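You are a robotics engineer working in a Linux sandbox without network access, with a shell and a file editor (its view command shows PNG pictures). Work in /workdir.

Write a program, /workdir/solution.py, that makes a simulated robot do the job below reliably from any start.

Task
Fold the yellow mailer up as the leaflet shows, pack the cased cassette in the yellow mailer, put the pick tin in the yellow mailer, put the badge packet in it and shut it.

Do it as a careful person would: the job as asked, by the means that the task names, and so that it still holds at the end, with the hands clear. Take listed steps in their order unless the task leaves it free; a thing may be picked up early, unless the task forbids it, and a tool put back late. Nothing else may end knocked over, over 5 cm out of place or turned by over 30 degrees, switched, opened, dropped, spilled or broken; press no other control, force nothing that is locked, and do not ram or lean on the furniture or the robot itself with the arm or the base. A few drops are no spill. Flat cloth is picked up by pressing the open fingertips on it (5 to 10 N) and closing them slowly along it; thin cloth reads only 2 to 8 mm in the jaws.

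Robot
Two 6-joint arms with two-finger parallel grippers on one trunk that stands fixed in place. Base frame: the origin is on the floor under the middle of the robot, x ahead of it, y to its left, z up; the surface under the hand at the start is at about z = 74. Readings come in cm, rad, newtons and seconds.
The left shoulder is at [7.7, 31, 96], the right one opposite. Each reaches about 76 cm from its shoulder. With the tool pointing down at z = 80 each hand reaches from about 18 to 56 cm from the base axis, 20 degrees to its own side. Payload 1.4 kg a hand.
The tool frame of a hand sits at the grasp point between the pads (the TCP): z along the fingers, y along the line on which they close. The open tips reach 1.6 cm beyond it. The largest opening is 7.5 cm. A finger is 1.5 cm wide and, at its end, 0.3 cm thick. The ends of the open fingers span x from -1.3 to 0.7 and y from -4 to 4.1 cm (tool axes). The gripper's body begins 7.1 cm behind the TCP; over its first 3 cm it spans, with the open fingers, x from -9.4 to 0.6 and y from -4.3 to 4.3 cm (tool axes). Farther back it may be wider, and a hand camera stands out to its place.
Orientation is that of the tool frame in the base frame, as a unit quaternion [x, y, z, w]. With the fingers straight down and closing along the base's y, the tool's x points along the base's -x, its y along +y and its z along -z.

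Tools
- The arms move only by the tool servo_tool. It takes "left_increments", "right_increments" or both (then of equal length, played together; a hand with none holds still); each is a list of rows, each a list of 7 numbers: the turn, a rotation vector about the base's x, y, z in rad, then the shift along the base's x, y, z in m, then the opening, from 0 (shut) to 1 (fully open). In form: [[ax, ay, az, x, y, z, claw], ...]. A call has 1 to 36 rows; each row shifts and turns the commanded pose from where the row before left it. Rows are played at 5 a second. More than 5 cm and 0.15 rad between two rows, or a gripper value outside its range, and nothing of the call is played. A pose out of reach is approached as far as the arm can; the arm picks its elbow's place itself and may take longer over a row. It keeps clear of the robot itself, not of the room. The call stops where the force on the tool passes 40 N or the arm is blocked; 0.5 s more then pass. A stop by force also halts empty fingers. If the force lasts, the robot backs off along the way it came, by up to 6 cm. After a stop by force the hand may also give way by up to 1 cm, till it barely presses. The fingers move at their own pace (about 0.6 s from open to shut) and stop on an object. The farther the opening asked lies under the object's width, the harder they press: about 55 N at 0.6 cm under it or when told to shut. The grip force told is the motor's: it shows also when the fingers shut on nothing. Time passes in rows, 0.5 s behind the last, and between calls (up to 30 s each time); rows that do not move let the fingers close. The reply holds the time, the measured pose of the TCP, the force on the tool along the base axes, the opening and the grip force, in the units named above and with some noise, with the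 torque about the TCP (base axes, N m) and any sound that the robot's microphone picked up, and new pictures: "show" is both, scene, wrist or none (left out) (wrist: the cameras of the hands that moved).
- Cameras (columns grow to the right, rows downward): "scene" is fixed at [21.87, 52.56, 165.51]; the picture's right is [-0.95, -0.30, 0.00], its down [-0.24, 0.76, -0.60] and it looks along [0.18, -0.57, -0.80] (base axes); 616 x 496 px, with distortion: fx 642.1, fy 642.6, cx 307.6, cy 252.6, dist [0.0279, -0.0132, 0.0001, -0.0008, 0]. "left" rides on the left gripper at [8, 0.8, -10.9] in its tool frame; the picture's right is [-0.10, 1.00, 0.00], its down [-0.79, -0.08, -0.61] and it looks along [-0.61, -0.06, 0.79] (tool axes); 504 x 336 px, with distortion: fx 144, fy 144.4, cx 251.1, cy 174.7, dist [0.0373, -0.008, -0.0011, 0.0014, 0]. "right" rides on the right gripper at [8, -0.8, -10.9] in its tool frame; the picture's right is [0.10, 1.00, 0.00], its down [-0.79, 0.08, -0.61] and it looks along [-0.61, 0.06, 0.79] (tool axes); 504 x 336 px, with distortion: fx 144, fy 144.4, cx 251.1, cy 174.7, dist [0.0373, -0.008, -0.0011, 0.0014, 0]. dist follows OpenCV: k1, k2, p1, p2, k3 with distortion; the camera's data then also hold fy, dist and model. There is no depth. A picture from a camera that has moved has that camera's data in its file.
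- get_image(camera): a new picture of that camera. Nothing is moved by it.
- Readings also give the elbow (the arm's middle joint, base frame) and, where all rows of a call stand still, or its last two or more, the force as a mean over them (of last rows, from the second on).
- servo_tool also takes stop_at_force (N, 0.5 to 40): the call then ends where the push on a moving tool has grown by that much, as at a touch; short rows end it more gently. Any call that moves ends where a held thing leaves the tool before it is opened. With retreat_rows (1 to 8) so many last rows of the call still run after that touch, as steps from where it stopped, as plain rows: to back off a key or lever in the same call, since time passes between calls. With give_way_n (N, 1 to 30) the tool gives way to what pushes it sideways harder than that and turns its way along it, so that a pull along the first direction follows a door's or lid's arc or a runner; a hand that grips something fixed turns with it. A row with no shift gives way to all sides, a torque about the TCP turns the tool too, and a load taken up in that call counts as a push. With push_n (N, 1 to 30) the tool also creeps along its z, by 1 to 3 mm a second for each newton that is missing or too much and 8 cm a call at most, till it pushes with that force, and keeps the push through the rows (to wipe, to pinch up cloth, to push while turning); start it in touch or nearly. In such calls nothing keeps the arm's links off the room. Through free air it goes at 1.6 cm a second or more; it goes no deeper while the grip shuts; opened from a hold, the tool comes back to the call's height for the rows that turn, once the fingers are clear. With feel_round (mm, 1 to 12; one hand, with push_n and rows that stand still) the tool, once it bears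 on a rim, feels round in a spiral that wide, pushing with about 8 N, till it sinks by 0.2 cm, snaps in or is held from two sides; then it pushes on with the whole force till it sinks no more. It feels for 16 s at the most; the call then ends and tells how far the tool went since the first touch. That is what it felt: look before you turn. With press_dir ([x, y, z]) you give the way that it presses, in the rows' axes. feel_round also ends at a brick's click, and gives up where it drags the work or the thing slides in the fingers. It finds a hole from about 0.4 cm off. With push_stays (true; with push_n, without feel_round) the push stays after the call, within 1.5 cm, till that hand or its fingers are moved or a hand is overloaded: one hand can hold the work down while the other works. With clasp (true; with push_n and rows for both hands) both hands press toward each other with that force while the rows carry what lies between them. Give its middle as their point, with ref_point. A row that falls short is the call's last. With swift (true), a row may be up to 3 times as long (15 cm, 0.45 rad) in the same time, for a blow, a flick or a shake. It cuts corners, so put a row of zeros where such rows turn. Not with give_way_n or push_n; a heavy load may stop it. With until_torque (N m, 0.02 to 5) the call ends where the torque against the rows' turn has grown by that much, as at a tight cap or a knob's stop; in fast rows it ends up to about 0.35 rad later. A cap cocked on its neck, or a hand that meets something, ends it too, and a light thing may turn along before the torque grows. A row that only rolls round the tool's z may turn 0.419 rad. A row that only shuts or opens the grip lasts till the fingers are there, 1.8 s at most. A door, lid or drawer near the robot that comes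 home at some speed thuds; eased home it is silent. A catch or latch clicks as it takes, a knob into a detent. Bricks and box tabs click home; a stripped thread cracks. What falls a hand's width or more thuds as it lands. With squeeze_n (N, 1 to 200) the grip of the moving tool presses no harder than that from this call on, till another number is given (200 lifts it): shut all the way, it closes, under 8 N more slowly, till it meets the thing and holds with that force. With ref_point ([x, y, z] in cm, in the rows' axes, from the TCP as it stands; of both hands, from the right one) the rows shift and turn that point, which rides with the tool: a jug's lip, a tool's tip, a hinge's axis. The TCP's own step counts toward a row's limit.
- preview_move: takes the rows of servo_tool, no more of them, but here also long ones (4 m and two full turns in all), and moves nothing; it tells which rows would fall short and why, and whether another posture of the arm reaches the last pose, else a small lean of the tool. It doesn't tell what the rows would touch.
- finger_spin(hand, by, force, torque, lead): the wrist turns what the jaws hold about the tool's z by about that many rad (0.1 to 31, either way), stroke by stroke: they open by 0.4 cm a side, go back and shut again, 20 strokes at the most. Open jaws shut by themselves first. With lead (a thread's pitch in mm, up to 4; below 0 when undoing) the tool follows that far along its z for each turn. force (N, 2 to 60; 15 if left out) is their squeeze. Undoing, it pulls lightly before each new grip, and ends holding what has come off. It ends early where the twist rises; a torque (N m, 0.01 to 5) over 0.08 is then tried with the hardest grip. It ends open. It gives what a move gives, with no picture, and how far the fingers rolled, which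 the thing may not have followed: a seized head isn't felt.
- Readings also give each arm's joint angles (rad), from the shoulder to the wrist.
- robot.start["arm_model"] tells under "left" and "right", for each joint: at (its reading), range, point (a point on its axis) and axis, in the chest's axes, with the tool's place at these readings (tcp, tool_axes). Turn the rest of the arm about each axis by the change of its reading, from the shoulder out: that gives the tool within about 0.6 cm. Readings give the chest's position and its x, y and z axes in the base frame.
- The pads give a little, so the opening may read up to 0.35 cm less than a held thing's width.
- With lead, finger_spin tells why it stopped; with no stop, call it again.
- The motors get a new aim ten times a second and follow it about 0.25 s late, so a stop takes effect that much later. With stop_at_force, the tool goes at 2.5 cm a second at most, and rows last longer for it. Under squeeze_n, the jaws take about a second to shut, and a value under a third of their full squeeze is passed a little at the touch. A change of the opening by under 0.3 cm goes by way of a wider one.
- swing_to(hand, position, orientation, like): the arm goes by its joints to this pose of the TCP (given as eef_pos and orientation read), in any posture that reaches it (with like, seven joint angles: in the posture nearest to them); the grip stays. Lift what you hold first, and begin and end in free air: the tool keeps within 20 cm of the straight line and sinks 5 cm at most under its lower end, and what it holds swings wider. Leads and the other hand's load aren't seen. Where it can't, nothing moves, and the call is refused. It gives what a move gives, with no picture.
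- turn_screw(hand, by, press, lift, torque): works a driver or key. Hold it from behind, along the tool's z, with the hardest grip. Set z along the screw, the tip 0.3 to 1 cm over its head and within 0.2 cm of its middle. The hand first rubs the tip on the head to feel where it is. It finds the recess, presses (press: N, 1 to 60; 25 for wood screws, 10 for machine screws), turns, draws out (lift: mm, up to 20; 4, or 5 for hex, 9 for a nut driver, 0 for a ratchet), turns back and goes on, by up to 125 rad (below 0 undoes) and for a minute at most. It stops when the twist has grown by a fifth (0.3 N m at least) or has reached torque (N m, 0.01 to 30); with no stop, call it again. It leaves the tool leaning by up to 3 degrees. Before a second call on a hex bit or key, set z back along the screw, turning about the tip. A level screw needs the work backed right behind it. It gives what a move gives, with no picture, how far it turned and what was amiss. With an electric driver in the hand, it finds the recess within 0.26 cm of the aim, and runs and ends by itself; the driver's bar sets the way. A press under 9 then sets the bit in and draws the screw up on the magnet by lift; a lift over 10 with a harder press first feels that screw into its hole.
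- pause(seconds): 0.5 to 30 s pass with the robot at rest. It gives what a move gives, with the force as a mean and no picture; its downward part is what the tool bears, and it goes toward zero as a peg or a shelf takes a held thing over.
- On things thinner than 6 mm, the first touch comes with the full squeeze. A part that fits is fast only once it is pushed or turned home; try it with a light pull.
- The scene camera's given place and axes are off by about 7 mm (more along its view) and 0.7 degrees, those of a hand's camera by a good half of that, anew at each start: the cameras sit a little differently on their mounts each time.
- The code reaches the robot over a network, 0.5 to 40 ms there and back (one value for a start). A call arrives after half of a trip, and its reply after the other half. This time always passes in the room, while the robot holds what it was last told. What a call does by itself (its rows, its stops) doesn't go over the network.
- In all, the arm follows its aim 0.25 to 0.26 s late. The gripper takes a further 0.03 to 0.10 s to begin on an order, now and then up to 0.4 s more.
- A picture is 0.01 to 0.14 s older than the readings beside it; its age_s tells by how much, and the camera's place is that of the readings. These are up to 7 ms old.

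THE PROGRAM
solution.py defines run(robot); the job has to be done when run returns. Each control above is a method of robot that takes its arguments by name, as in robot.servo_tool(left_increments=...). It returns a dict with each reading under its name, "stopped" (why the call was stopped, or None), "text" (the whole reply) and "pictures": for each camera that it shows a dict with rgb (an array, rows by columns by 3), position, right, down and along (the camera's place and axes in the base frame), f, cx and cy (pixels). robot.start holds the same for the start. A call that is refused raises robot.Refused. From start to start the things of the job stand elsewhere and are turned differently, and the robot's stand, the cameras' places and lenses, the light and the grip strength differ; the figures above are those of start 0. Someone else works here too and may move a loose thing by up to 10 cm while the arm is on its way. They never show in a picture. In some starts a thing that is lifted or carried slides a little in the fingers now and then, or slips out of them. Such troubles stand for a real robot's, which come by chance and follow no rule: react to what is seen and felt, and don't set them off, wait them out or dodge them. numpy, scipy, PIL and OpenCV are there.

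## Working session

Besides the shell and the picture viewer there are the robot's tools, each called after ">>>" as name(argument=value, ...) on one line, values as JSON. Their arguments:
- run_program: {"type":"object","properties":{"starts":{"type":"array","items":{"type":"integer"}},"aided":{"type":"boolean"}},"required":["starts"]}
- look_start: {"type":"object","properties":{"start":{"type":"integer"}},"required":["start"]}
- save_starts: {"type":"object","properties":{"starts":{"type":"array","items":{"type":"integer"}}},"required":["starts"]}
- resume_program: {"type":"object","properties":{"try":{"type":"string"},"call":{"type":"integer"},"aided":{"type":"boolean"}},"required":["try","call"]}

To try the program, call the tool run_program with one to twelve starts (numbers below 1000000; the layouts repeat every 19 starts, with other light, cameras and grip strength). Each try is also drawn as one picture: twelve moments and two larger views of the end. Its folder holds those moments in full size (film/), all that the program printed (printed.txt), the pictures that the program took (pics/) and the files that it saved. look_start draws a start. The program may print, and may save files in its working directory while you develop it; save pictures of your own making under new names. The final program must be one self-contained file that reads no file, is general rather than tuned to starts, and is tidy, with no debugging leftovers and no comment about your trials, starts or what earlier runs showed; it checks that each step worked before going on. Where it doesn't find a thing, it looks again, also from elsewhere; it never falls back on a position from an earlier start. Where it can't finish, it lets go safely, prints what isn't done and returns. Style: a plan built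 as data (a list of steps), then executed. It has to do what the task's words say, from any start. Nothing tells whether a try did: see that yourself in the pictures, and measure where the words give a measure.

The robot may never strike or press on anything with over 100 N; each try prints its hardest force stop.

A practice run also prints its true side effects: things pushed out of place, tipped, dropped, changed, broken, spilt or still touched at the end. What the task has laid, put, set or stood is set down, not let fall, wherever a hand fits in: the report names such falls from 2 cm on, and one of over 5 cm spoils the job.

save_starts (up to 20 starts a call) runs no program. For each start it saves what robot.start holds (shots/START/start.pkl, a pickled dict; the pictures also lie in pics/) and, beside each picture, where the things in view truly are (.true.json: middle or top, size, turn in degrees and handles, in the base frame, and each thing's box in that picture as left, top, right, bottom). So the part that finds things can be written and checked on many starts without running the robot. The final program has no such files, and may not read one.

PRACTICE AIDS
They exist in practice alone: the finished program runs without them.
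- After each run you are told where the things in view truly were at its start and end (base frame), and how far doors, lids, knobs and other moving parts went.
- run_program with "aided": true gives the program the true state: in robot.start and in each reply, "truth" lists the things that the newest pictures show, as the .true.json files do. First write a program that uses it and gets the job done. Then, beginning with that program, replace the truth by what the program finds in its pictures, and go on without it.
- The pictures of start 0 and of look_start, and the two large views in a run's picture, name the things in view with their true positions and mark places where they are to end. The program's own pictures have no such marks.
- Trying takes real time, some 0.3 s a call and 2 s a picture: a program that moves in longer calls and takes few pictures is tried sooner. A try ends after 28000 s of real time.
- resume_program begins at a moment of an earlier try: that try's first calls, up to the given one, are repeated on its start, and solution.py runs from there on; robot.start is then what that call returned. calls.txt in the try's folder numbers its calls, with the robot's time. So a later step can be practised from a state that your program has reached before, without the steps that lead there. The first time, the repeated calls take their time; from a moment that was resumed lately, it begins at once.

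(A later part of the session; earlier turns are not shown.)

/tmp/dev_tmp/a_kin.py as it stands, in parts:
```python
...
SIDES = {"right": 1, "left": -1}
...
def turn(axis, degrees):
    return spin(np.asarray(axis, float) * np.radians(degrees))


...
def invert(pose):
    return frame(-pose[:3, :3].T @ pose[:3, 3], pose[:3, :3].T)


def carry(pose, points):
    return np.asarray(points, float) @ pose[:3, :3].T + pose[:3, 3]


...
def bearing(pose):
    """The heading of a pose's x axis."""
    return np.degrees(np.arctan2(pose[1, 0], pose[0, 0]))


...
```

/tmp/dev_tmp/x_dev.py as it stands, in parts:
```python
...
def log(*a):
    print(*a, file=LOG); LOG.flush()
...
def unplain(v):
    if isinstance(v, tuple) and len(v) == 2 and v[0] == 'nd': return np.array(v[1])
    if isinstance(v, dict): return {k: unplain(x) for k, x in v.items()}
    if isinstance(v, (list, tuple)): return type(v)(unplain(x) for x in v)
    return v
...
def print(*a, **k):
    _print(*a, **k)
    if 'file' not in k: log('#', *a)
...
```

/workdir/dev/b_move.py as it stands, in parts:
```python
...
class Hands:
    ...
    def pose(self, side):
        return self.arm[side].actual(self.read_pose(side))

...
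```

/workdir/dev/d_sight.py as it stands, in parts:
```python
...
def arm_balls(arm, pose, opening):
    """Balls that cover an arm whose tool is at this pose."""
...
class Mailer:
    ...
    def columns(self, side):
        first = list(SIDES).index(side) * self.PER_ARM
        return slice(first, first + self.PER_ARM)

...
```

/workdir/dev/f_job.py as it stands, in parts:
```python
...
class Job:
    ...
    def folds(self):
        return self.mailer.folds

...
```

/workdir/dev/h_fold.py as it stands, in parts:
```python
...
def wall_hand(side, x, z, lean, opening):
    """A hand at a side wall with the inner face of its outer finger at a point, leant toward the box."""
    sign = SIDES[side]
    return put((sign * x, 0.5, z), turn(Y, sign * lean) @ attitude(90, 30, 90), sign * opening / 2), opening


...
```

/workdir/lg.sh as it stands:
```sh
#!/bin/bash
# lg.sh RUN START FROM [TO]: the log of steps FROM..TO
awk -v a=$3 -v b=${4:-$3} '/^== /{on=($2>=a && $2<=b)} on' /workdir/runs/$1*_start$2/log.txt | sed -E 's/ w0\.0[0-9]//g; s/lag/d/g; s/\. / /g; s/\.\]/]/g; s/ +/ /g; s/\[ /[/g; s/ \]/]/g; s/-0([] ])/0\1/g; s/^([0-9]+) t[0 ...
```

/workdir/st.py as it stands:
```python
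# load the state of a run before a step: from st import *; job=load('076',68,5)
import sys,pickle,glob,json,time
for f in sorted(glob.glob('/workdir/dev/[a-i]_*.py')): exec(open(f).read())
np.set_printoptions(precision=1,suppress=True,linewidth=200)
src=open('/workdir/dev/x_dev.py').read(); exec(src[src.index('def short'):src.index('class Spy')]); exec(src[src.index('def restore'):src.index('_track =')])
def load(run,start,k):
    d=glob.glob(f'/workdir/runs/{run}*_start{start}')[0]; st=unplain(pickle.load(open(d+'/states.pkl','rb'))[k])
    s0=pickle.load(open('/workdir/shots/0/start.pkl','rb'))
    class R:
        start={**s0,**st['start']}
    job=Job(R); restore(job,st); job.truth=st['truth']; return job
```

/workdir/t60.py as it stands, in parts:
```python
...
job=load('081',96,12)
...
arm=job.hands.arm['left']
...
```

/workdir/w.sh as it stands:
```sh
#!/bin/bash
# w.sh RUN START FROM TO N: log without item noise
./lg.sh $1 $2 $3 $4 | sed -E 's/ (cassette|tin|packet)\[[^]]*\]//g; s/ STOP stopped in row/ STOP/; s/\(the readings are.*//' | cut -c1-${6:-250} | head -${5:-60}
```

```bash
cd /workdir; ./w.sh 084 120 16 16 75 200
```

```text
== 16 roll the right wall in call 316 t 439
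317 1844>1737 L[-8.8 2.5 4.5] d[-0.1 0 -0.3] F[0 0 2] w3.26
318 1844>1738 L[-9 2.4 4.4] d[0 0.1 -0.1] F[-1 -1 0] w0.86 g51
319 1787>1757 R[26.5 0.5 9.1] d[0 0 -0.1] F[3 3 -1] L[-9.5 2.6 4.4] d[-0.1 0 -0.1] F[1 0 0] w0.86 g50 M[34 -4.4 75.5 -87 8]
320 1787>1758 R[22.1 0.7 1.5] d[-0.3 -0.2 0] F[1 0 3]
321 1787>1759 R[19.8 0.9 5] d[-0.5 -0.3 0.2] F[2 2 -3] L[-9.1 2.5 4.4] d[0.1 0.1 -0.1] F[-3 -1 1] w0.86 g51 | row=23 rwt=10 riw=9 lbe=90 M[34 -4.2 74.2 -86 0]
322 1787>1760 R[9.4 0.8 10.6] d[-0.2 -0.2 0.2] F[0 -3 3] | row=87 rwt=5 riw=4
 LOOK30 pics..117 ok 0.83/469 0.8s M[34.4 -4.4 74 -86.4] err[0.4 -0.2 -0.4] row=87(87)
326 1844>1792 R[8.7 0.9 8.1] d[-0.1 -0.3 -0.3] F[3 -1 -3] w6.19 | row=90 rwt=38 riw=14
327 1844>1793 R[7.2 1.4 4.1] d[1.1 -0.8 -0.7] F[0 -1 2] w5.66 | rwt=99 riw=33
328 1845>1833 L[-8.7 2.5 4.2] d[0.1 0 -0.1] F[-1 0 1] w3.20
329 1845>1834 L[-9.6 0.4 11] d[0 0.1 0.2] F[0 0 -2] w3.20
330 1835>1051 L[-21.2 0.7 17] d[-0.1 0.2 0.2] F[-2 -2 0] w3.97
 LOOK31 pics..120 ok 0.74/433 0.5s M[34.5 -4.7 73.9 -85.9] err[0.4 -0.4 0.1] riw=42(33)
334 1847>1807 R[7.8 1.9 3.4] d[2 -1.2 -0.8] F[4 -4 1] w1.92 g1 | rwt=74 riw=105 M[34.5 -3 74.1 -85 0] STOP 6 (right hand): the held thing left the tool; the c
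335 267>2227 R[7.9 1.8 3.4] d[-0.1 0 0] F[1 0 0] w1.65 g1 | rwt=80 riw=99 !heard: click, click
336 267>2227 L[-21.6 0.6 17] d[0 0 0] F[0 0 1] w3.97
337 1847>1807 R[9.2 1 3.1] d[0.7 -0.4 -0.4] F[-1 -1 2] w1.74 g13 L[-21.6 0.8 17.2] d[-0.1 0 -0.1] F[0 -2 -1] w3.97 M[34.3 -4.1 74.1 -84 0]
338 1847>1809 R[7.3 1.6 4] d[2.5 -1 -1.4] F[2 -1 9] w0.98 g50 M[34.8 -2.7 74.6 -84 3]
339 1847>1810 R[8.3 0.9 3.3] d[0.6 -0.3 -0.2] F[0 -2 0] w0.88 g44 | rwt=76 riw=105 M[34.3 -3.5 74.6 -85 2]
340 1847>1812 R[8.4 0.7 3.1] d[0.5 -0.1 -0.1] F[-1 0 0] w0.98 g3
341 1847>1814 R[8.3 1.2 1.2] d[0.5 -0.8 -2.2] F[6 -10 26] w0.97 g2 | rwt=90 riw=91 M[34.7 -3.8 74.2 -86 0]
342 1847>1817 R[9.2 0 2.2] d[-0.3 0.5 0.4] F[1 0 -3] w0.97 g2 M[33.5 -4.7 74.6 -86 3]
343 1847>1809 R[9.2 0 2.2] d[-0.3 0.5 0.4] F[0 0 0] w0.87 g51
344 1847>1810 R[9.2 0 2.6] d[-0.3 0.5 0.4] F[-1 0 -4] w0.87 g51 M[33.4 -4.7 75.2 -86 2]
345 1847>1812 R[9.2 0.1 2.7] d[-0.3 0.4 0.3] F[-1 0 1] w0.89 g29 M[33.5 -4.6 74.2 -86 0]
346 1847>1814 R[7.6 3.5 2.4] d[1.2 -3 -3.4] F[3 -5 19] w0.89 g30 M[36.8 -2.8 74.4 -86 2]
347 1847>1814 R[7.3 4.3 2.3] d[1.5 -3.8 -4] F[3 -5 21] w0.90 g30 M[37.5 -2.5 74.5 -86 2]
348 1847>1814 R[7.2 4.6 2.3] d[1.6 -4.4 -4.7] F[4 -6 24] w0.90 g30
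349 1847>1814 R[6.8 5.3 2.3] d[2 -5.2 -5.3] F[4 -7 25] w0.89 g29 M[38.6 -1.9 74.6 -87 3]
350 1847>1814 R[6.9 5.2 1.8] d[1.9 -5.2 -5.6] F[5 -8 32] w0.89 g30
351 1847>1817 R[8.4 1.9 3.3] d[0.4 -1.2 -0.8] F[0 0 -2] w0.89 g29 M[34.6 -3.8 75.1 -86 9]
352 1847>1809 R[8.5 1.9 3.3] d[0.4 -1.2 -0.8] F[0 0 1] w0.89 g29
353 1847>1810 R[8.7 1.3 3.4] d[0.2 -0.7 -0.4] F[-2 0 -1] w0.89 g29 M[33.9 -4.2 75.3 -86 11]
354 1847>1812 R[9 0.7 3.2] d[-0.1 -0.1 -0.1] F[0 -1 -1] w1.16 M[33.6 -4.5 74.1 -86 0]
355 1847>1814 R[9 0.8 1.1] d[0 -0.5 -2.1] F[3 -10 27] w1.18 g2
356 1847>1817 R[9.1 0.3 2.4] d[-0.2 0.2 0.1] F[-1 0 -3] w1.15
357 1847>1821 R[21.3 0.4 12.9] d[0.1 0.1 0.1] F[-2 -1 -2] w6.42
# Trouble (roll the right wall in): the tabs of the right wall do not click home.
358 2129>2117 R[21.3 0.5 12.9] d[0 0 0] F[0 0 0] w7.40
359 2129>2117 L[-21.5 0.9 17.3] d[0 0 0] F[0 1 -1] w5.01
360 2121>1051 R[20.3 -2.1 17.1] d[-0.1 -0.1 0] F[2 -2 -1] w3.92 L[-21.6 0.8 17.2] d[0 0 0] F[1 0 0] w3.97
361 267>2227 R[20.3 -2.1 17.2] d[-0.1 -0.1 0] F[0 -2 0] w3.92
362 267>2227 L[-21.6 0.8 17.2] d[-0.1 0 0] F[0 1 0] w3.97
 LOOK32 pics..123 ok 0.79/671 2.5s M[34 -4.8 73.7 -85.6] err[0.4 -0.2 0.4] row=87(90) rwt=73(90) riw=67(90)
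# Not yet done: roll the right wall in.
366 1844>1737 L[-8.8 2.4 4.5] d[-0.1 0.1 -0.3] F[-1 -1 2] w3.22
367 1844>1738 L[-8.8 2.4 4.5] d[-0.1 0.1 -0.2] F[0 0 0] w0.87 g50
368 1844>1791 R[21.5 0.4 13.2] d[-0.1 0.1 -0.2] F[-2 -4 0] w6.42
369 1844>1792 R[9.4 0.6 7.7] d[-0.2 -0.1 0.1] F[1 0 -2] w6.42
370 1844>1793 R[8.4 0.5 3.5] d[0 0 -0.1] F[2 -1 0] w5.63
371 1845>1833 L[-8.9 2.4 4.4] d[-0.1 0.1 -0.1] F[-1 0 1] w3.17 | lwt=88
372 1845>1834 L[-9.9 0.5 11.1] d[0 0 0.2] F[3 1 -2] w3.17
373 1835>1051 L[-21.7 1.6 17.3] d[0 0 0.1] F[-1 -1 -1] w3.94
 LOOK33 pics..126 ok 0.74/400 0.4s M[33.9 -5 73.9 -85.7] err[0.3 -0.3 0.3] riw=42(90)
377 1847>1807 R[8.7 0.8 2.8] d[1.2 -0.2 -0.2] F[-3 1 1] w1.68 g9 M[33.3 -4 74.3 -83 1]
378 1847>1809 R[7.4 1.2 3.7] d[2.4 -0.7 -1.1] F[1 -2 10] w0.95 g51 M[33.7 -3.2 74.8 -83 4]
379 1847>1810 R[8.9 0.1 2.7] d[0 0.4 0.3] F[-4 3 -3] w0.88 g48 | rwt=86 riw=94 M[32.8 -4.6 74.4 -85 1]
380 1847>1812 R[8.9 0.2 2.8] d[0 0.3 0.3] F[0 2 -1] w0.95 g2
381 1847>1814 R[8.4 1.4 1.2] d[0.5 -1 -2.2] F[3 -7 26] w0.95 g2 | rwt=90 riw=91 M[33.9 -4 74.2 -86 0]
382 1847>1817 R[9.2 0 2.1] d[-0.3 0.5 0.4] F[0 1 -3] w0.95 g2 M[32.5 -5 74.7 -86 3]
383 1847>1809 R[9.2 0.1 2.2] d[-0.2 0.4 0.3] F[0 -1 -1] w0.88 g51
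384 1847>1810 R[9.2 0.1 2.6] d[-0.2 0.5 0.4] F[-1 -1 -2] w0.88 g51 M[32.5 -4.9 75.2 -85 2]
385 1847>1812 R[9 0.3 2.8] d[-0.1 0.3 0.2] F[1 0 -1] w0.93 g8 M[32.6 -4.7 74.2 -85 0]
386 1847>1814 R[7.6 3.3 1.7] d[1.2 -2.8 -2.7] F[3 -5 14] w0.96 g10 M[35.5 -3.3 74.4 -86 1]
387 1847>1814 R[7.6 3.3 1.6] d[1.2 -3 -3.3] F[2 -3 19] w0.94 g8
388 1847>1814 R[7.6 3.3 1.4] d[1.2 -3.2 -3.8] F[4 -7 31] w0.94 g9
389 1847>1817 R[9.1 0.5 2.4] d[-0.2 0 0.1] F[0 -1 -3] w0.94 g8 M[32.5 -4.8 74.7 -86 4]
390 1847>1809 R[9.1 0.5 2.4] d[-0.1 0 0.1] F[0 -1 -3] w0.85 g51
391 1847>1810 R[9.1 0.2 2.7] d[-0.2 0.3 0.4] F[-4 3 -4] w0.85 g51
392 1847>1812 R[9 0.3 2.7] d[-0.1 0.2 0.3] F[0 0 -2] w1.15 M[32 -4.9 74.1 -85 0]
393 1847>1814 R[8.7 0.8 1] d[0.2 -0.5 -2] F[4 -10 28] w1.19 g1
394 1847>1817 R[8.9 0.4 2.4] d[0 0.1 0.1] F[-1 3 -5] w1.16
395 1847>1821 R[21.2 0.5 12.9] d[0.3 0 0.1] F[-1 0 0] w6.36
# Trouble (roll the right wall in): the tabs of the right wall do not click home.
```

```bash
cd /workdir; for s in 114 127; do echo == $s; ./w.sh 084 $s 16 16 300 170 | grep -n -E "click|LOOK|riw=|rwt=" | head -24; done; grep -h "click" runs/08[14]_start*/log.txt | grep -v "^#" | sed -E 's/^[0-9]+ t[0-9]+ ([^ ]+) .*/\1/' | sort | uniq -c
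```

```text
== 114
6:335 1787>1759 R[19.7 0.8 4.8] d[-0.4 -0.3 0.4] F[2 0 -3] L[-9.3 2.6 4.2] d[0.3 0 0] F[-5 -1 1] w0.86 g55 | row=24 rwt=10 riw=9 M[34.7 -6.3 74.2 -86 0]
7:336 1787>1760 R[9.4 0.5 10.4] d[-0.1 0 0.4] F[2 2 -1] | row=88 rwt=5 riw=4
8: LOOK32 pics..128 ok 0.86/415 0.6s M[34.8 -6 74.1 -86.2] err[0.1 0.3 -0.2] row=88(88)
9:340 1844>1792 R[8.9 0.7 7.8] d[-0.2 -0.1 0] F[4 1 0] w6.17 | rwt=44 riw=13
10:341 1844>1793 R[7.5 1.3 3.9] d[0.9 -0.7 -0.4] F[-2 0 0] w5.61 | rwt=90 riw=49
14: LOOK33 pics..131 ok 0.83/545 0.4s M[35 -6.3 73.9 -86] err[0.2 0.2 0] 
15:348 1847>1807 R[9 0.9 3] d[0.9 -0.4 -0.3] F[1 -1 0] w3.07 | rwt=75 riw=104 M[34.9 -5.6 74.1 -85 0]
16:349 1847>1809 R[7.1 1.5 3.9] d[2.7 -0.9 -1.2] F[3 -3 11] w0.95 g56 | rwt=60 riw=120 M[35.3 -4.6 74.6 -84 3]
18:351 1847>1812 R[8.5 0.7 3.1] d[0.4 -0.2 -0.1] F[-1 1 1] w1.03 g5 | rwt=69 riw=109 M[34.9 -6 74.1 -86 0]
26:359 1847>1812 R[9.1 0.2 2.7] d[-0.2 0.4 0.4] F[0 0 -1] w0.88 g22 | riw=114 M[34.1 -6.7 74.3 -86 1]
28:361 1847>1814 R[7.8 3.4 2.1] d[1.1 -3.1 -3.7] F[2 -6 27] w0.88 g22 | riw=110
36:# Trouble (roll the right wall in): the tabs of the right wall do not click home.
42: LOOK34 pics..134 ok 0.83/706 2.6s M[34.8 -6.3 73.8 -86.7] err[0.3 0.2 0.3] row=89(90) rwt=67(69) riw=105(110)
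45:378 1844>1738 L[-8.8 2.7 4.3] d[-0.2 -0.2 -0.1] F[1 -1 1] w0.87 g55 | rwt=48 liw=93
46:379 1844>1791 R[21.4 0.4 13.1] d[0 0.1 -0.1] F[-1 0 2] w6.44 | riw=64
48:381 1844>1793 R[5.9 2.2 6.5] d[2.4 -1.6 -3] F[2 -8 18] w5.83 g10 | row=91 rbe=132 rwt=6 rfe=102 riw=107 M[35.7 -5.7 74.1 -84 0]
51:384 1835>1051 L[-21.3 0 17.2] d[0 0.1 0.1] F[0 1 0] w4.03 | rbe=128 bw=91 rwt=10
52: LOOK35 pics..137 ok 0.77/657 0.4s M[35.9 -5.6 73.9 -84.9] err[0.2 0.1 -0.9] rfe=90(103) rbe=89(128) rwt=94(10) riw=41(105)
53:388 1847>1807 R[4.9 4.5 6.5] d[4.9 -3.8 -3.7] F[1 -4 13] w4.41 g54 | rbe=121 rwt=0 riw=117 M[39.2 -2.8 74.1 -84 0]
54:389 1847>1809 R[7.3 3.8 5.2] d[2.6 -3.1 -2.4] F[-1 0 7] w1.08 g55 | rbe=90 rwt=57 rfe=90 riw=123 M[39.3 -3.4 74.1 -87 0]
57:392 1847>1814 R[8.4 2.4 1.8] d[0.5 -2 -2.7] F[1 -5 17] w0.93 g3 | rwt=79 riw=102
58:393 1847>1814 R[8.3 2.4 1.7] d[0.6 -2.2 -3.3] F[2 -8 26] w0.93 g3 | rwt=86 riw=94 !heard: click, click
64: LOOK36 pics..140 ok 0.85/779 0.6s M[35.8 -5.6 73.8 -85] err[0.3 0.2 0] bw=89(89)
== 127
6:345 1787>1759 R[19.8 0.9 5] d[-0.5 -0.3 0.2] F[3 2 -2] L[-9.2 2.7 4.5] d[0.3 -0.1 -0.2] F[-3 -1 2] w0.87 g55 | row=23 rwt=9 riw=9 M[34.9 -0.3 74.2 -85 0]
7:346 1787>1760 R[9.6 0.7 10.5] d[-0.3 -0.1 0.3] F[3 -1 2] | row=86 rwt=5 riw=4
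8: LOOK32 pics..132 ok 0.91/383 0.7s M[34.5 -0.4 74 -85] err[-0.4 -0.2 0] row=86(86)
9:350 1844>1792 R[8.7 0.9 8.3] d[-0.1 -0.3 -0.4] F[2 -1 -2] w6.20 | row=90 rwt=38 riw=14
10:351 1844>1793 R[7.3 1.2 4.1] d[1.1 -0.7 -0.7] F[-1 -1 2] w5.66 | rwt=99 riw=34
14: LOOK33 pics..135 ok 0.83/516 0.4s M[34.7 -0.7 73.9 -84.9] err[-0.2 -0.3 -0.9] riw=41(34)
15:358 1847>1807 R[7.5 2 3.6] d[2.4 -1.4 -1] F[3 -4 1] w1.83 g2 | rwt=78 riw=102 M[35.3 1.3 74.1 -83 0] STOP 6 (right hand): the held thing left the tool; the c
16:359 267>2227 R[7.5 1.9 3.6] d[0 0.1 0.1] F[0 0 0] w3.08 | rwt=81 riw=99 !heard: click, click
20:363 1847>1810 R[8.1 1.3 3.6] d[0.8 -0.7 -0.5] F[-4 4 -1] w0.87 g48 | riw=102 M[35 0.6 74.6 -84 2]
22:365 1847>1814 R[8.4 1.3 1.3] d[0.5 -1 -2.3] F[4 -7 21] w0.95 g2 | rwt=90 riw=91
40:# Trouble (roll the right wall in): the tabs of the right wall do not click home.
46: LOOK34 pics..138 ok 0.84/696 2.4s M[33.6 -0.8 73.8 -85.1] err[-0.2 -0.2 -0.1] row=89(90) rwt=75(90) riw=112(90)
56: LOOK35 pics..141 ok 0.84/485 0.5s M[33.5 -1 74 -85.6] err[-0.3 -0.3 -0.6] riw=42(90)
62:407 1847>1810 R[7.7 1.4 3.7] d[1.1 -0.8 -0.6] F[-4 2 2] w0.88 g43 | rwt=86 riw=95
64:409 1847>1814 R[8.5 1.1 1.2] d[0.4 -0.8 -2.1] F[3 -6 24] w1.04 g2 | rwt=90 riw=90
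82:# Trouble (roll the right wall in): the tabs of the right wall do not click home.
88: LOOK36 pics..144 ok 0.84/663 2.5s M[33.8 -1 73.7 -86] err[-0.2 -0.2 0] rfe=82(90) row=88(90) rwt=73(90) riw=68(89)
98: LOOK37 pics..147 ok 0.82/489 0.6s M[33.8 -1.3 74 -86.3] err[-0.2 -0.2 -0.3] rfe=81(90) riw=42(89)
104:451 1847>1810 R[7.7 1.5 3.8] d[1.2 -0.9 -0.8] F[-5 4 0] w0.90 g46 | rwt=86 riw=94
106:453 1847>1814 R[8.3 1.3 1.4] d[0.6 -1 -2.3] F[3 -6 22] w0.97 g2 | riw=91
108:455 1847>1817 R[9.2 0.3 2.1] d[-0.2 0.2 0.4] F[-1 -1 -2] w0.95 | rwt=90 M[34 -1.3 74.5 -86 2]
121:# Trouble (roll the right wall in): the tabs of the right wall do not click home.
127: LOOK38 pics..150 ok 0.83/676 2.2s M[33.1 -1.4 73.8 -85.2] err[-0.2 -0.2 -0.2] rfe=81(90) row=89(90) rwt=74(90) riw=113(89)
137: LOOK39 pics..153 ok 0.83/484 0.4s M[33 -1.7 74 -85.6] err[-0.3 -0.3 -0.6] rfe=80(90) riw=42(89)
      2 reset:267>swing_to:2227
     12 roll_wall:1845>seat_side_wa:1812
     16 roll_wall:1847>seat_side_wa:1814
```

```bash
cd /workdir; ./w.sh 084 132 11 15 110 210
```

```text
== 11 raise the back wall halfway call 177 t 246
178 1586>1553 R[9.1 8.5 12.1] d[0 0 -0.1] F[1 -4 0] w3.00
 LOOK16 pics..72 ok 0.78/501 0.9s M[35.1 -3.9 74 -90] err[0 -0.3 0] 
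182 1586>1555 R[9.1 8.7 5.3] d[0 -0.2 -0.3] F[-1 0 1] w3.00
183 1586>1556 R[9.1 8.7 5.1] d[0 -0.1 -0.2] F[0 -2 0] w0.20
184 1587>957 L[-16.5 -1.9 10.6] d[0.1 -0.1 -0.1] F[-1 -1 -3] w7.49
185 1595 R[9.1 2.9 4.9] d[0.1 -0.1 0] F[1 1 2] w0.20 | bw=91
186 1597 R[9.1 6.8 5.8] d[0 -0.2 -0.1] F[2 -5 0] w0.20 | bw=50
187 1599 R[9.1 7.1 5.7] d[0.1 -0.1 -0.1] F[3 -6 1] w0.20
188 1603>1569 R[8.9 7.2 5.6] d[0.1 -0.1 -0.1] F[1 -2 0] w3.00 | bw=40
189 1603>1570 R[9.3 5.9 11.9] d[-0.2 0 0.5] F[1 0 -1] w3.00
 LOOK17 pics..75 ok 0.77/651 0.9s M[35 -3.9 74.1 -89.8] err[-0.2 -0.3 0.2] bw=39(40)
# Not yet done: raise the back wall halfway.
193 1586>1553 R[8.9 7.6 12.4] d[0 0 -0.1] F[1 -3 -1] w3.00
 LOOK18 pics..78 ok 0.75/720 0.8s M[35.1 -3.9 74.1 -89.9] err[-0.1 -0.3 0.1] 
197 1586>1555 R[9 7.7 5.6] d[0 -0.1 -0.3] F[-1 1 3] w3.00
198 1586>1556 R[9 7.7 5.4] d[0 0 -0.1] F[0 1 2] w0.19
199 1595 R[8.7 2.7 4.5] d[0.3 -0.5 -0.4] F[0 1 2] w0.19 | bw=47 M[34.4 -3.4 74.2 -90 0]
200 1597 R[9 6 5.5] d[0 0.1 0.1] F[2 -8 0] w0.19 | bw=38 M[34.6 -3.6 78.1 -89 38]
201 1599 R[9.1 8.7 5.9] d[0 3.5 -0.5] F[2 -10 4] w0.19 M[36.7 -3.8 79.8 -88 48]
202 1603>1569 R[8.5 5.7 6.1] d[0.5 0.7 -0.6] F[1 -4 2] w2.96 M[34.1 -3.9 75.1 -88 10]
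203 1603>1570 R[8.8 5.4 12] d[0.2 0.2 0.5] F[-1 2 -1] w2.96 M[34 -3.9 74.1 -88 0]
 LOOK19 pics..81 FAILED 0.05/693 3.9s M[41 -4 74 -90] err[7 -0.1 -2] bw=49(37)
# Trouble (raise the back wall halfway): the mailer does not look as expected.
207 2129>2117 R[8.8 5.5 11.8] d[0 0 0.1] F[1 -1 0] w3.98
208 2129>2117 L[-16.8 -7.5 10.8] d[0.1 -0.1 -0.1] F[0 0 0] w7.49
209 2121>1051 R[20.9 -6.7 16.8] d[0.1 -0.3 0.3] F[0 6 1] w3.98 L[-21.2 -6.8 16.9] d[0.2 -0.2 0.1] F[-1 -2 -2] w4.01
210 267>2227 R[21 -6.9 16.8] d[0 0 0.2] F[0 0 -1] w3.98
211 267>2227 L[-21.1 -6.8 16.9] d[0.1 -0.1 0.1] F[-1 0 0] w4.01
 LOOK20 pics..84 ok 0.83/559 2.3s M[33.8 -4.3 74 -88] err[-0.2 -0.4 0] bw=39(37)
# Not yet done: raise the back wall halfway.
215 1586>1553 R[9 7.8 12.3] d[0 0 -0.1] F[1 -4 -2] w4.46
 LOOK21 pics..87 ok 0.78/555 0.8s M[33.8 -4.2 74.1 -88] err[-0.2 -0.3 0] 
219 1586>1555 R[9.1 7.7 5.6] d[0 -0.1 -0.3] F[0 1 1] w3.00
220 1586>1556 R[9 7.7 5.6] d[0 0 -0.3] F[1 -2 1] w0.19
221 1595 R[8.7 2.8 5.2] d[0.3 -0.6 -1] F[1 -1 6] w0.19 | bw=92 M[34.9 -3.6 74.9 -89 6]
222 1597 R[8.9 6.3 5.8] d[0.1 0 -0.2] F[3 -7 0] w0.19 | bw=51 M[34 -3.7 74.2 -89 0]
223 1599 R[9.4 12.9 5.9] d[-0.1 0.4 -0.1] F[2 -5 -1] w0.19 M[40.2 -3.9 74.2 -89 0]
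224 1603>1569 R[9.1 6.2 5.7] d[-0.1 0.3 -0.2] F[0 -2 -1] w3.00 | bw=44
225 1603>1570 R[9.2 5.5 12] d[-0.2 0.1 0.4] F[1 -1 -3] w3.00
 LOOK22 pics..90 ok 0.81/707 1.1s M[40.1 -4.3 74 -88.8] err[-0.1 -0.4 0.2] bw=45(44)
== 12 stand the front wall up call 228 t 308
229 1651 R[13.8 0.1 14] d[0.2 0 0] F[-2 7 1] w3.00 L[-12.1 -10 13.1] d[0.2 0.1 0] F[-1 -1 0] w4.01
230 1652 L[-8.5 -12 5.3] d[0 -0.1 -0.1] F[0 0 1] w4.01
 LOOK23 pics..93 ok 0.79/821 1.3s M[40.1 -4.4 74 -88.8] err[-0.1 -0.5 0.2] fw=19(20)
234 1657 L[-5 -10.2 2.3] d[0.1 0.1 0] F[-1 -1 1] w4.01
235 1659 L[-4.5 -7.9 5.3] d[-0.5 -0.7 -1.1] F[1 0 1] w0.21 | fw=53 M[41.4 -4.5 74.6 -88 3]
236 1663 L[-4.8 -6.6 4.7] d[-0.7 -1 -1.3] F[0 -3 4] w0.27 | bw=41 fw=121 M[36.7 -4.2 74.3 -90 1]
 LOOK24 pics..96 ok 0.83/531 1.0s M[36.6 -4.8 74.1 -90.1] err[-0.1 -0.6 -0.1] fw=118(121)
240 1668>1017 R[4.6 3.2 2] d[0 -0.1 -0.5] F[0 2 3] w1.51
241 1668>1018 R[4.5 3.3 0] d[0.1 -0.3 -3.3] F[3 -4 16] w1.50
242 1670 L[-5.1 -0.3 3.1] d[0.2 2.3 -1.3] F[-3 0 9] w3.82 g2 | rfe=-6 bw=32 lfe=-6 fw=138
243 1672 L[-5 0 2.7] d[0.1 2.4 -2.4] F[-5 -1 14] w3.88 g3 | rfe=-17 lfe=-17 fw=143
244 1673>279 | rfe=-22 lfe=-22
245 1675 L[-8 -5.9 9.8] d[0 0 0.3] F[0 1 -2] w3.81 | rfe=-9 lfe=-9 fw=86
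246 1679>1051 L[-21.4 -2.9 17.3] d[0 0 0.1] F[1 1 0] w3.93
 LOOK25 pics..99 ok 0.82/561 3.4s M[36.8 -4.3 74 -89.6] err[0.1 -0.2 0.4] fw=82(86) rfe=-8(-9) lfe=-3(-9)
== 13 fold the right front ear in call 249 t 350
250 1696>1017 L[-16.6 0.2 1.7] d[0.1 -0.2 -0.2] F[0 1 1] w7.50
251 1696>1018 L[-16.6 0.2 -0.3] d[0.1 -0.2 -1.4] F[-1 0 8] w7.49
252 1697>957 R[5.2 2.6 10.1] d[0.1 0.2 0.4] F[0 -1 -3] w1.51
253 1699 R[12.9 -7.9 11.8] d[0 -0.1 0] F[0 1 0] w4.03
 LOOK26 pics..102 ok 0.78/423 0.7s M[36.7 -4.5 74 -89.8] err[0 -0.4 0.2] lfe=-1(-9)
257 1703 R[12.9 -6.9 5.1] d[0 -0.1 -0.3] F[0 0 1] w4.03
258 1704 R[12.5 -4.8 5.4] d[0 0.2 -0.3] F[0 -2 1] w0.18 | rfe=28
259 1706 R[5.5 -5.5 5] d[-0.4 -0.1 0] F[-2 2 0] w0.18 | rfe=164 fw=82
260 1706 R[5.5 -5.5 5] d[-0.4 -0.1 0] F[-3 2 -1] w0.18
261 1708 R[9.4 -1.4 5.1] d[-0.3 0 -0.6] F[3 -4 2] w0.18 | rfe=90 fw=92
262 1709 R[9.2 -1.5 4.6] d[-0.2 0.1 -0.2] F[0 -1 1] w3.02 | fw=86
263 1710 R[9.1 -1.4 12] d[-0.1 0 0.5] F[-2 8 0] w3.02
 LOOK27 pics..105 ok 0.70/514 1.4s M[36.9 -4.8 74 -88.7] err[-0.1 -0.4 0.3] rfe=84(90) lfe=-1(-9)
== 14 fold the left front ear in call 266 t 380
267 1696>1017 R[16.4 0.1 1.7] d[0.1 -0.1 -0.2] F[2 0 2] w7.46
268 1696>1018 R[16.5 0.2 0.2] d[0 -0.1 -1.9] F[-1 -4 11] w7.45
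269 1697>957 L[-17 0.1 10.1] d[0 0.1 0.3] F[0 -1 -2] w7.50
270 1699 L[-13.1 -7.2 11.8] d[0.1 0.1 0.1] F[2 1 0] w3.99
 LOOK28 pics..108 ok 0.84/530 0.7s M[36.8 -4.9 74 -88.7] err[-0.2 -0.5 0.3] lfe=-1(-9)
274 1703 L[-12.8 -6.6 5.2] d[-0.1 0.1 -0.2] F[1 0 2] w3.99
275 1704 L[-12.5 -4.8 5.5] d[0 0.2 -0.4] F[-3 -2 2] w0.17 | lfe=28 fw=82
276 1706 L[-4.6 -5.6 5.2] d[-0.5 0 -0.2] F[3 1 1] w0.17 | lfe=167
277 1706 L[-4.6 -5.6 5.2] d[-0.5 0 -0.2] F[3 1 2] w0.17
278 1708 L[-9 -1.3 5] d[-0.1 -0.1 -0.6] F[-2 -3 2] w0.17 | lfe=90 fw=92
279 1709 L[-9 -1.3 5] d[-0.1 -0.1 -0.6] F[0 0 0] w2.97 | fw=87
280 1710 L[-9.1 -1.6 12.1] d[0.1 0.2 0.3] F[-1 -1 -1] w2.97
 LOOK29 pics..111 ok 0.80/656 1.3s M[36.9 -4.8 74 -88.7] err[-0.1 -0.3 0.3] lfe=90(90)
== 15 roll the left wall in call 283 t 408
284 1543>1017 L[-16.4 -2 1.8] d[-0.1 0 -0.3] F[0 1 3] w7.46
285 1543>1018 L[-16.4 -2 0] d[-0.1 0.1 -1.3] F[-3 -4 15] w7.45
286 1551>957 R[16.6 0 10.1] d[-0.1 0 0.3] F[0 -4 -2] w7.46
287 1722>1553 R[9.3 8.2 12.4] d[-0.1 -0.1 -0.3] F[2 -3 0] w3.02
 LOOK30 pics..114 ok 0.82/467 0.7s M[36.9 -4.8 73.9 -88.9] err[-0.1 -0.3 0.1] 
291 1722>1555 R[9.1 8.2 5.6] d[0 -0.1 -0.4] F[-2 7 1] w3.02
292 1722>1556 R[9.1 8 5.3] d[0 0 -0.1] F[0 2 0] w0.19
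293 1723>957 L[-16.7 -2.2 7.4] d[0.2 0.2 0.1] F[1 1 -2] w7.46
294 1841>1725 R[8.4 0.9 4.9] d[-0.1 -0.3 -0.3] F[1 1 3] w0.19 M[35.7 -4 74.5 -90 3]
 LOOK31 pics..117 ok 0.79/479 0.6s M[35.6 -4.3 74.1 -90] err[-0.1 -0.3 0] bw=92(92)
298 1787>1757 R[9.6 2.7 4.7] d[-0.1 -0.2 0] F[-1 2 -3] w0.19 L[-26.7 0.4 9] d[0.2 0.2 0] F[0 2 0] | row=8 bw=90 M[35.2 -4.1 75.5 -90 8]
299 1787>1758 L[-22.3 0.7 1.3] d[0.5 -0.1 0.1] F[-3 0 2]
300 1787>1759 R[9.4 2.6 4.7] d[-0.5 -0.1 0] F[3 0 4] w0.19 L[-19.8 0.3 4.9] d[0.4 0.2 0.3] F[-2 0 3] | row=0 lwt=9 liw=9 low=22 M[35.2 -4.7 74.3 -90 1]
301 1787>1760 L[-9.7 0.3 10.7] d[0.5 0.2 0.2] F[-3 -2 0] | lwt=6 liw=5 low=82
 LOOK32 pics..120 ok 0.80/385 0.7s M[34.9 -5.1 73.9 -89.5] err[-0.2 -0.4 0.5] low=82(82)
305 1842>1792 L[-8.7 0.8 8.4] d[0 -0.2 -0.6] F[-1 -1 -4] w6.20 | lwt=35 liw=14 low=90
306 1842>1793 L[-7.6 1.1 4.8] d[-0.7 -0.6 -1.4] F[-2 -1 4] w5.61 | lwt=99 liw=29 !left hand out of reach, row 8 (row 8: the arm would meet the other arm; short by 0.5 cm an
307 1847>1807 L[-7.5 1.1 4.8] d[-2.2 -0.6 -2.3] F[-1 0 2] w5.28 !left hand out of reach, row 1 (row 1: the arm would meet the other arm; short by 0.4 cm an
# Trouble (roll the left wall in): the arms fell short with the left hand.
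308 2129>2117 R[8.5 3.1 4.8] d[-0.1 -0.1 0] F[0 -1 0] w2.99 | bw=86 M[35 -4.3 74.1 -90 0]
309 2129>2120 R[8.3 -0.1 7.1] d[0 -0.1 0] F[-1 3 -2] w2.99
310 2129>2117 L[-6.2 1.1 5.9] d[-1.2 0 -1.2] F[2 1 -1] w6.27 | lwt=86 liw=22 M[34.9 -4.9 74.1 -89 0]
311 2129>2120 L[-5.9 -0.9 9.2] d[-1.2 0 -1.2] F[0 2 0] w6.27 | lwt=68 liw=18 low=80 bw=60 M[34.1 -5.7 74.2 -87 0]
312 2121>1051 R[19.9 -0.9 17.2] d[-0.1 0.1 -0.1] F[1 -2 -1] w3.98 L[-20.7 -0.5 18.1] d[-1.2 0.1 -1.1] F[0 0 -1] w3.96 | lwt=56 liw=14 low=50
```

```bash
cd /workdir; cat > t61.py <<'E'
from st import *
for d in sorted(glob.glob('runs/08[14]_start*')):
    run,start=d[5:8],int(d.split('start')[1])
    try: job=load(run,start,15)
    except Exception as e: continue
    L=pickle.load(open(d+'/looks.pkl','rb'))
    bw0=job.folds['back wall']
    recs=[unplain(r) for r in L if 'left outer wall' in r['ranges'] and len(r['ranges'])==1]
    if not recs: continue
    r=recs[0]; job.hands.reading=r['reading']; job.mailer.pose=r['mailer']['pose']; job.mailer.errors=r['mailer']['errors']
    for h in SIDES: job.hands.arm[h].error=job.mailer.errors[job.mailer.columns(h)]
    R=job.hands.pose('right'); Rm=invert(job.mailer.pose)@R
    x, _, z = np.array([9.5, 0, 7.6]) + turn(Y, -15) @ [-4.6, 0, -4.9]
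    P=job.mailer.pose@wall_hand('left',x,z,-15,4.6)[0]
    a=arm_balls(job.hands.arm['left'],P,4.6); b=arm_balls(job.hands.arm['right'],R,0)
    D=np.linalg.norm(a[:,None,:3]-b[:,:3],axis=2)-a[:,3:]-b[:,3]; i,j=np.unravel_index(D.argmin(),D.shape)
    met='MEET' if 'meet the other' in open(d+'/log.txt').read().split('== 15')[1].split('== 16')[0] else ''
    I=invert(job.mailer.pose)
    print(run,start,'bw0 %.0f'%bw0,'M',job.mailer.pose[:2,3],'%.0f'%bearing(job.mailer.pose),'lean %.0f'%np.degrees(np.arctan2(Rm[1,2],-Rm[2,2])),'zx %.2f'%Rm[0,2],'gap %.1f'%D.min(),i,carry(I,a[i,:3]),j,carry(I,b[j,:3]),met)
E
python3 t61.py; grep -h "meet the other" runs/084_start132/log.txt | head -3 | cut -c1-330
```

```text
081 105 bw0 33 M [37.4  4.8] -100 lean 58 zx -0.16 gap 1.2 24 [-2.9 -6.9 23.3] 17 [ 6.3 -7.2 26.6] 
081 76 bw0 32 M [37.  -5.8] -97 lean 56 zx -0.09 gap 0.3 16 [-0.4  0.8 23.4] 17 [ 6.  -5.2 26.7] 
081 78 bw0 34 M [38.4 -5.4] -97 lean 55 zx -0.08 gap 0.6 16 [-0.6  0.6 23.7] 17 [ 6.6 -5.  27.1] 
081 80 bw0 33 M [36.1 -3.5] -92 lean 55 zx -0.01 gap -0.9 16 [ 0.8  0.4 23.9] 17 [ 5.5 -5.1 27.5] 
081 85 bw0 31 M [35.8 -6.2] -90 lean 58 zx 0.03 gap -2.3 16 [ 1.1 -0.1 23.3] 17 [ 4.7 -4.6 26.8] 
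081 92 bw0 31 M [36.5 -6.2] -90 lean 57 zx -0.00 gap -2.3 16 [ 1.3 -0.9 24.2] 17 [ 5.3 -5.4 27. ] 
081 93 bw0 35 M [36.1  0.3] -93 lean 53 zx -0.02 gap -3.8 16 [ 0.9 -0.2 24.3] 17 [ 4.4 -3.3 26.4] 
084 114 bw0 31 M [35.8 -5.8] -91 lean 58 zx 0.01 gap -1.8 16 [ 1.2 -0.1 22.9] 17 [ 5.  -5.3 26. ] 
084 115 bw0 38 M [37.2  2.2] -91 lean 58 zx -0.01 gap -4.9 16 [ 0.8 -0.9 24.5] 17 [ 3.3 -4.  25.5] 
084 117 bw0 33 M [36.1 -3.8] -92 lean 55 zx -0.02 gap -2.7 16 [ 1.7 -0.4 23.5] 17 [ 5.5 -4.6 26.1] 
084 119 bw0 31 M [35.6 -6. ] -90 lean 58 zx 0.01 gap -1.5 16 [ 1.6 -0.  23.1] 17 [ 5.5 -5.1 27. ] 
084 120 bw0 32 M [35.6 -3.9] -90 lean 56 zx 0.02 gap -1.2 15 [-1.8 -1.5 24.7] 17 [ 4.1 -6.1 27. ] 
084 121 bw0 31 M [36.  -5.7] -94 lean 57 zx -0.04 gap -1.3 16 [ 1.2  0.2 23. ] 17 [ 6.3 -4.9 25.7] 
084 125 bw0 32 M [36.2 -3.7] -94 lean 56 zx -0.04 gap -1.4 16 [ 0.7  0.2 23.2] 17 [ 5.6 -4.8 26.2] 
084 126 bw0 32 M [36.1 -4. ] -92 lean 56 zx -0.01 gap -1.3 16 [ 1.   0.1 23.7] 17 [ 5.8 -5.1 26.7] 
084 127 bw0 33 M [35.8  0.1] -88 lean 56 zx 0.04 gap -2.1 16 [ 0.5  0.6 23. ] 17 [ 4.  -4.6 26.1] 
084 129 bw0 32 M [36.  2.] -91 lean 56 zx 0.01 gap -1.4 15 [-3.1 -2.2 25.1] 17 [ 3.7 -5.6 26.3] 
084 132 bw0 35 M [35.6 -4.3] -90 lean 54 zx 0.02 gap -5.3 16 [ 1.1 -1.4 23.8] 17 [ 4.1 -2.5 25.7] MEET
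306 t439 roll_wall:1842>curl_side_wa:1793 L[-7.6 1.1 4.8] lag[-0.7 -0.6 -1.4] F[-2 -1 4] w5.61 | lwt=99 liw=29 !left hand out of reach, row 8 (row 8: the arm would meet the other arm; short by 0.5 cm an
307 t439 roll_wall:1847>seat_side_wa:1807 L[-7.5 1.1 4.8] lag[-2.2 -0.6 -2.3] F[-1 0 2] w5.28 !left hand out of reach, row 1 (row 1: the arm would meet the other arm; short by 0.4 cm an
```

```bash
cd /workdir; for s in 114 115 117 119 120 121 125 126 127 129 132; do echo -n "$s: "; ./w.sh 084 $s 8 11 300 300 | grep -E "^==|^#|LOOK.*bw=|^[0-9]+ 1595" | sed -E 's/^== ([0-9]+).*/|\1/; s/.*LOOK[0-9]+ .*M\[([0-9.]+).* bw=([0-9]+\([0-9]+\)).*/x\1:\2/; s/^[0-9]+ 1595.* bw=([0-9]+).*/top\1/; s/^[0-9]+ 1595.*/top?/; s/# Not.*/N/; s/# Trouble.*/T/' | tr '\n' ' '; echo; done; ./w.sh 084 115 9 10 50 200
```

```text
114: |8 top56 x38.3:22(22) |9 |10 top78 x35.6:33(33) |11 top92 x40.3:41(41) 
115: |8 top54 x40.4:22(21) |9 T |10 top61 x36.4:24(24) N T x36.3:24(24) N top81 x36.5:35(35) |11 top90 x36.5:41(41) N top92 x41.2:44(44) 
117: |8 top55 x37.2:21(22) |9 |10 top80 x35.2:34(34) |11 top92 x40.3:42(42) 
119: |8 top54 x38.3:22(21) |9 |10 top78 x35:35(34) |11 top92 x39.9:42(41) 
120: |8 top55 x37.7:22(22) |9 |10 top78 x35.2:34(34) |11 top92 x40.1:42(41) 
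121: |8 top55 x38.1:22(22) |9 |10 top72 x35.6:31(30) |11 top92 x40.7:41(40) 
125: |8 top54 x37.9:22(22) |9 |10 top81 x35.4:36(35) |11 top92 x39.9:43(42) 
126: |8 top55 x38.1:22(21) |9 |10 top81 x35.6:36(35) |11 top92 x40.3:42(42) 
127: |8 top55 x38:21(22) |9 |10 top74 x34.9:31(31) |11 top91 x35.2:40(40) N top92 x39.7:44(44) 
129: |8 top53 x39.1:22(21) |9 |10 top70 x35.1:29(29) |11 top89 x35.1:39(39) N top92 x40.9:44(44) 
132: |8 top54 x37.1:21(21) |9 |10 top71 x35:30(30) |11 top91 x35:39(40) N top47 x41:49(37) T x33.8:39(37) N top92 x40.1:45(44) 
== 9 crease the front wall call 140 t 190
141 1620>1553 R[9.2 9.2 11.2] d[-0.1 0.2 0.3] F[-5 9 2] w3.00
 LOOK12 pics..60 ok 0.78/511 0.7s M[40.5 2.4 74 -89.5] err[-0.1 0.1 0.5] 
145 1620>1555 R[8.8 9.8 5] d[0.2 -0.3 -0.4] F[-5 9 1] w3.00
146 1620>1556 R[9 9.8 4.8] d[0 -0.3 -0.2] F[2 -2 0] w0.18
147 1621>957 L[-16.3 -2 10.5] d[0.2 0.1 0.1] F[0 0 -3] w7.47
148 1622 L[-6.7 -7.3 1.9] d[-0.2 -0.3 -0.4] F[-1 -1 4]
149 1623 L[-6.9 -7.3 0.3] d[-0.1 -0.4 -2.1] F[-3 -4 19]
150 1626 R[11.2 -4.9 14.7] d[-2.1 -0.4 1.3] F[4 2 -2] w0.24 | low=5 fw=47 lbe=76 rbe=83 bw=31 M[35.9 0.8 78.7 -103 47]
151 1627 R[10 7.1 10.6] d[-0.9 -0.7 -0.1] F[4 -3 -1] w0.20 | fw=22 rbe=90 bw=10 M[39.9 1.4 76.7 -92 22]
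152 1628 L[-12.3 -7.6 11.8] d[0.4 -0.1 0.3] F[-2 -5 -1] | rbe=84 bw=19 M[39.4 2.2 77 -94 14]
153 1629 R[8.9 9.7 5] d[0.1 -0.2 -0.5] F[-2 4 0] w0.20 | rbe=87 M[39.6 2.6 76 -90 12]
 LOOK13 pics..63 ok 0.78/539 1.2s M[39.2 2.4 74.4 -89.6] err[-0.4 -0.2 0.4] fw=20(21)
157 1543>1017 L[-16.2 -2.1 1.7] d[-0.3 0.1 -0.2] F[-2 -1 4] w7.49 | bw=9 M[39.4 2.5 74.9 -90 3]
158 1543>1018 L[-16.5 -2.2 1.3] d[-0.1 0.2 -2.7] F[0 1 3] w7.49 STOP 5 (left hand): the force on the tool passed its lim
159 267>2227 R[9.1 11.3 3.3] d[0 0 0] F[-1 0 0] w0.20
160 267>2227 L[-16.4 -2.1 1.4] d[0 0 -0.1] F[0 0 1] w7.49
# Trouble (crease the front wall): the arms stopped in row 5 (left hand): the force on the tool passed its limit at 40 N 
161 2129>2117 R[9.1 11.3 3.3] d[0 0 0] F[-1 1 0] w2.99 | low=0 bw=13 M[39.4 2.5 74.2 -90 0]
162 2129>2120 R[9.3 10.4 6.8] d[0 0.1 0.3] F[1 -2 -2] w2.99
163 2129>2117 L[-16.4 -2.1 1.3] d[0 0 0] F[0 -1 1] w7.49
164 2129>2120 L[-16.1 -3.5 5] d[-0.1 -0.3 0] F[1 3 -2] w7.49 M[39.5 2.5 74.9 -90 7]
165 2121>1051 R[21.9 -4.3 15.6] d[0.3 0 0.1] F[-3 4 1] w3.99 L[-19.7 -3.8 18] d[0 0 0.1] F[2 1 -1] w3.94 M[39.6 2.5 75.5 -90 13]
166 267>2227 R[22.3 -4.3 15.6] d[0 0 0.1] F[-2 3 1] w3.99
167 267>2227 L[-19.7 -3.8 18] d[0 0 0.1] F[1 0 0] w3.94
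 LOOK14 pics..66 ok 0.85/676 1.3s M[39.2 2.4 74 -89.7] err[-0.4 -0.1 0.3] fw=21(21)
== 10 bend the back wall further call 170 t 233
171 1586>1553 R[9 11.3 10.2] d[0.2 -0.2 -0.2] F[-2 7 2] w2.97
 LOOK15 pics..69 ok 0.79/595 0.7s M[39.3 2.6 74.1 -89.6] err[-0.3 0.1 0.4] 
175 1586>1555 R[9.1 11.2 3.2] d[0 -0.1 -0.3] F[0 0 0] w2.97
176 1586>1556 R[9.2 11.2 3] d[0 0 -0.1] F[-1 2 1] w0.21
177 1586>1561 R[9.1 10.1 4.3] d[0 0.1 0] F[-4 5 0] w0.21 M[39.4 2.4 74.2 -90 0]
178 1543>1017 L[-16.6 -2 1.6] d[0.2 0 -0.1] F[0 -1 3] w7.49
179 1543>1018 L[-16.6 -2 0.4] d[0.1 0 -1.8] F[-3 -9 26] w7.48 | bw=16
180 1564>1569 R[9.2 10 4.2] d[-0.1 0.1 0.2] F[0 1 0] w3.00
181 1564>1570 R[9.3 8.2 10.1] d[-0.2 -0.2 0.6] F[1 -2 -2] w3.00
182 1565>1553 R[9 10.5 11.3] d[0.1 -0.3 -0.3] F[-7 10 1] w3.00
 LOOK16 pics..72 ok 0.75/517 0.9s M[39.3 2.3 74 -89.4] err[-0.1 -0.1 0.6] 
186 1565>1555 R[9 10.1 4.6] d[0 -0.1 -0.4] F[-2 3 0] w3.00
187 1565>1556 R[9 10.1 4.5] d[0 0 -0.3] F[0 -1 2] w0.19 | rbe=91
188 1587>957 L[-16.7 -1.6 10.3] d[0 -0.2 0.3] F[0 0 -2] w7.49
189 1595 R[9.2 2.7 6.6] d[0.2 -0.3 -0.7] F[0 0 3] w0.19 | rbe=87 bw=61 M[37.4 2.6 74.4 -92 3]
190 1597 R[9.1 5.5 5.6] d[0.3 -0.3 -0.4] F[3 -5 1] w0.19 | bw=35 M[36.7 2.6 74.1 -91 0]
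191 1599 R[9.2 5.7 5.4] d[0.2 -0.2 -0.4] F[3 -5 0] w0.19 | bw=32
192 1543>1017 L[-16.5 -1.4 1.8] d[0 -0.6 -0.3] F[1 0 2] w7.49
193 1543>1018 L[-16.4 -1.7 0.3] d[0 -0.3 -1.7] F[-4 -9 30] w7.48
194 1603>1569 R[8.9 9 5.3] d[0.1 -0.1 -0.2] F[1 -2 0] w3.00 | bw=24
195 1603>1570 R[9.1 6.9 11.1] d[-0.1 0 0.5] F[-2 3 0] w3.00
 LOOK17 pics..75 ok 0.76/582 1.0s M[36.4 2.5 74 -90.6] err[-0.2 -0.1 0.4] bw=24(24)
# Not yet done: bend the back wall further.
```

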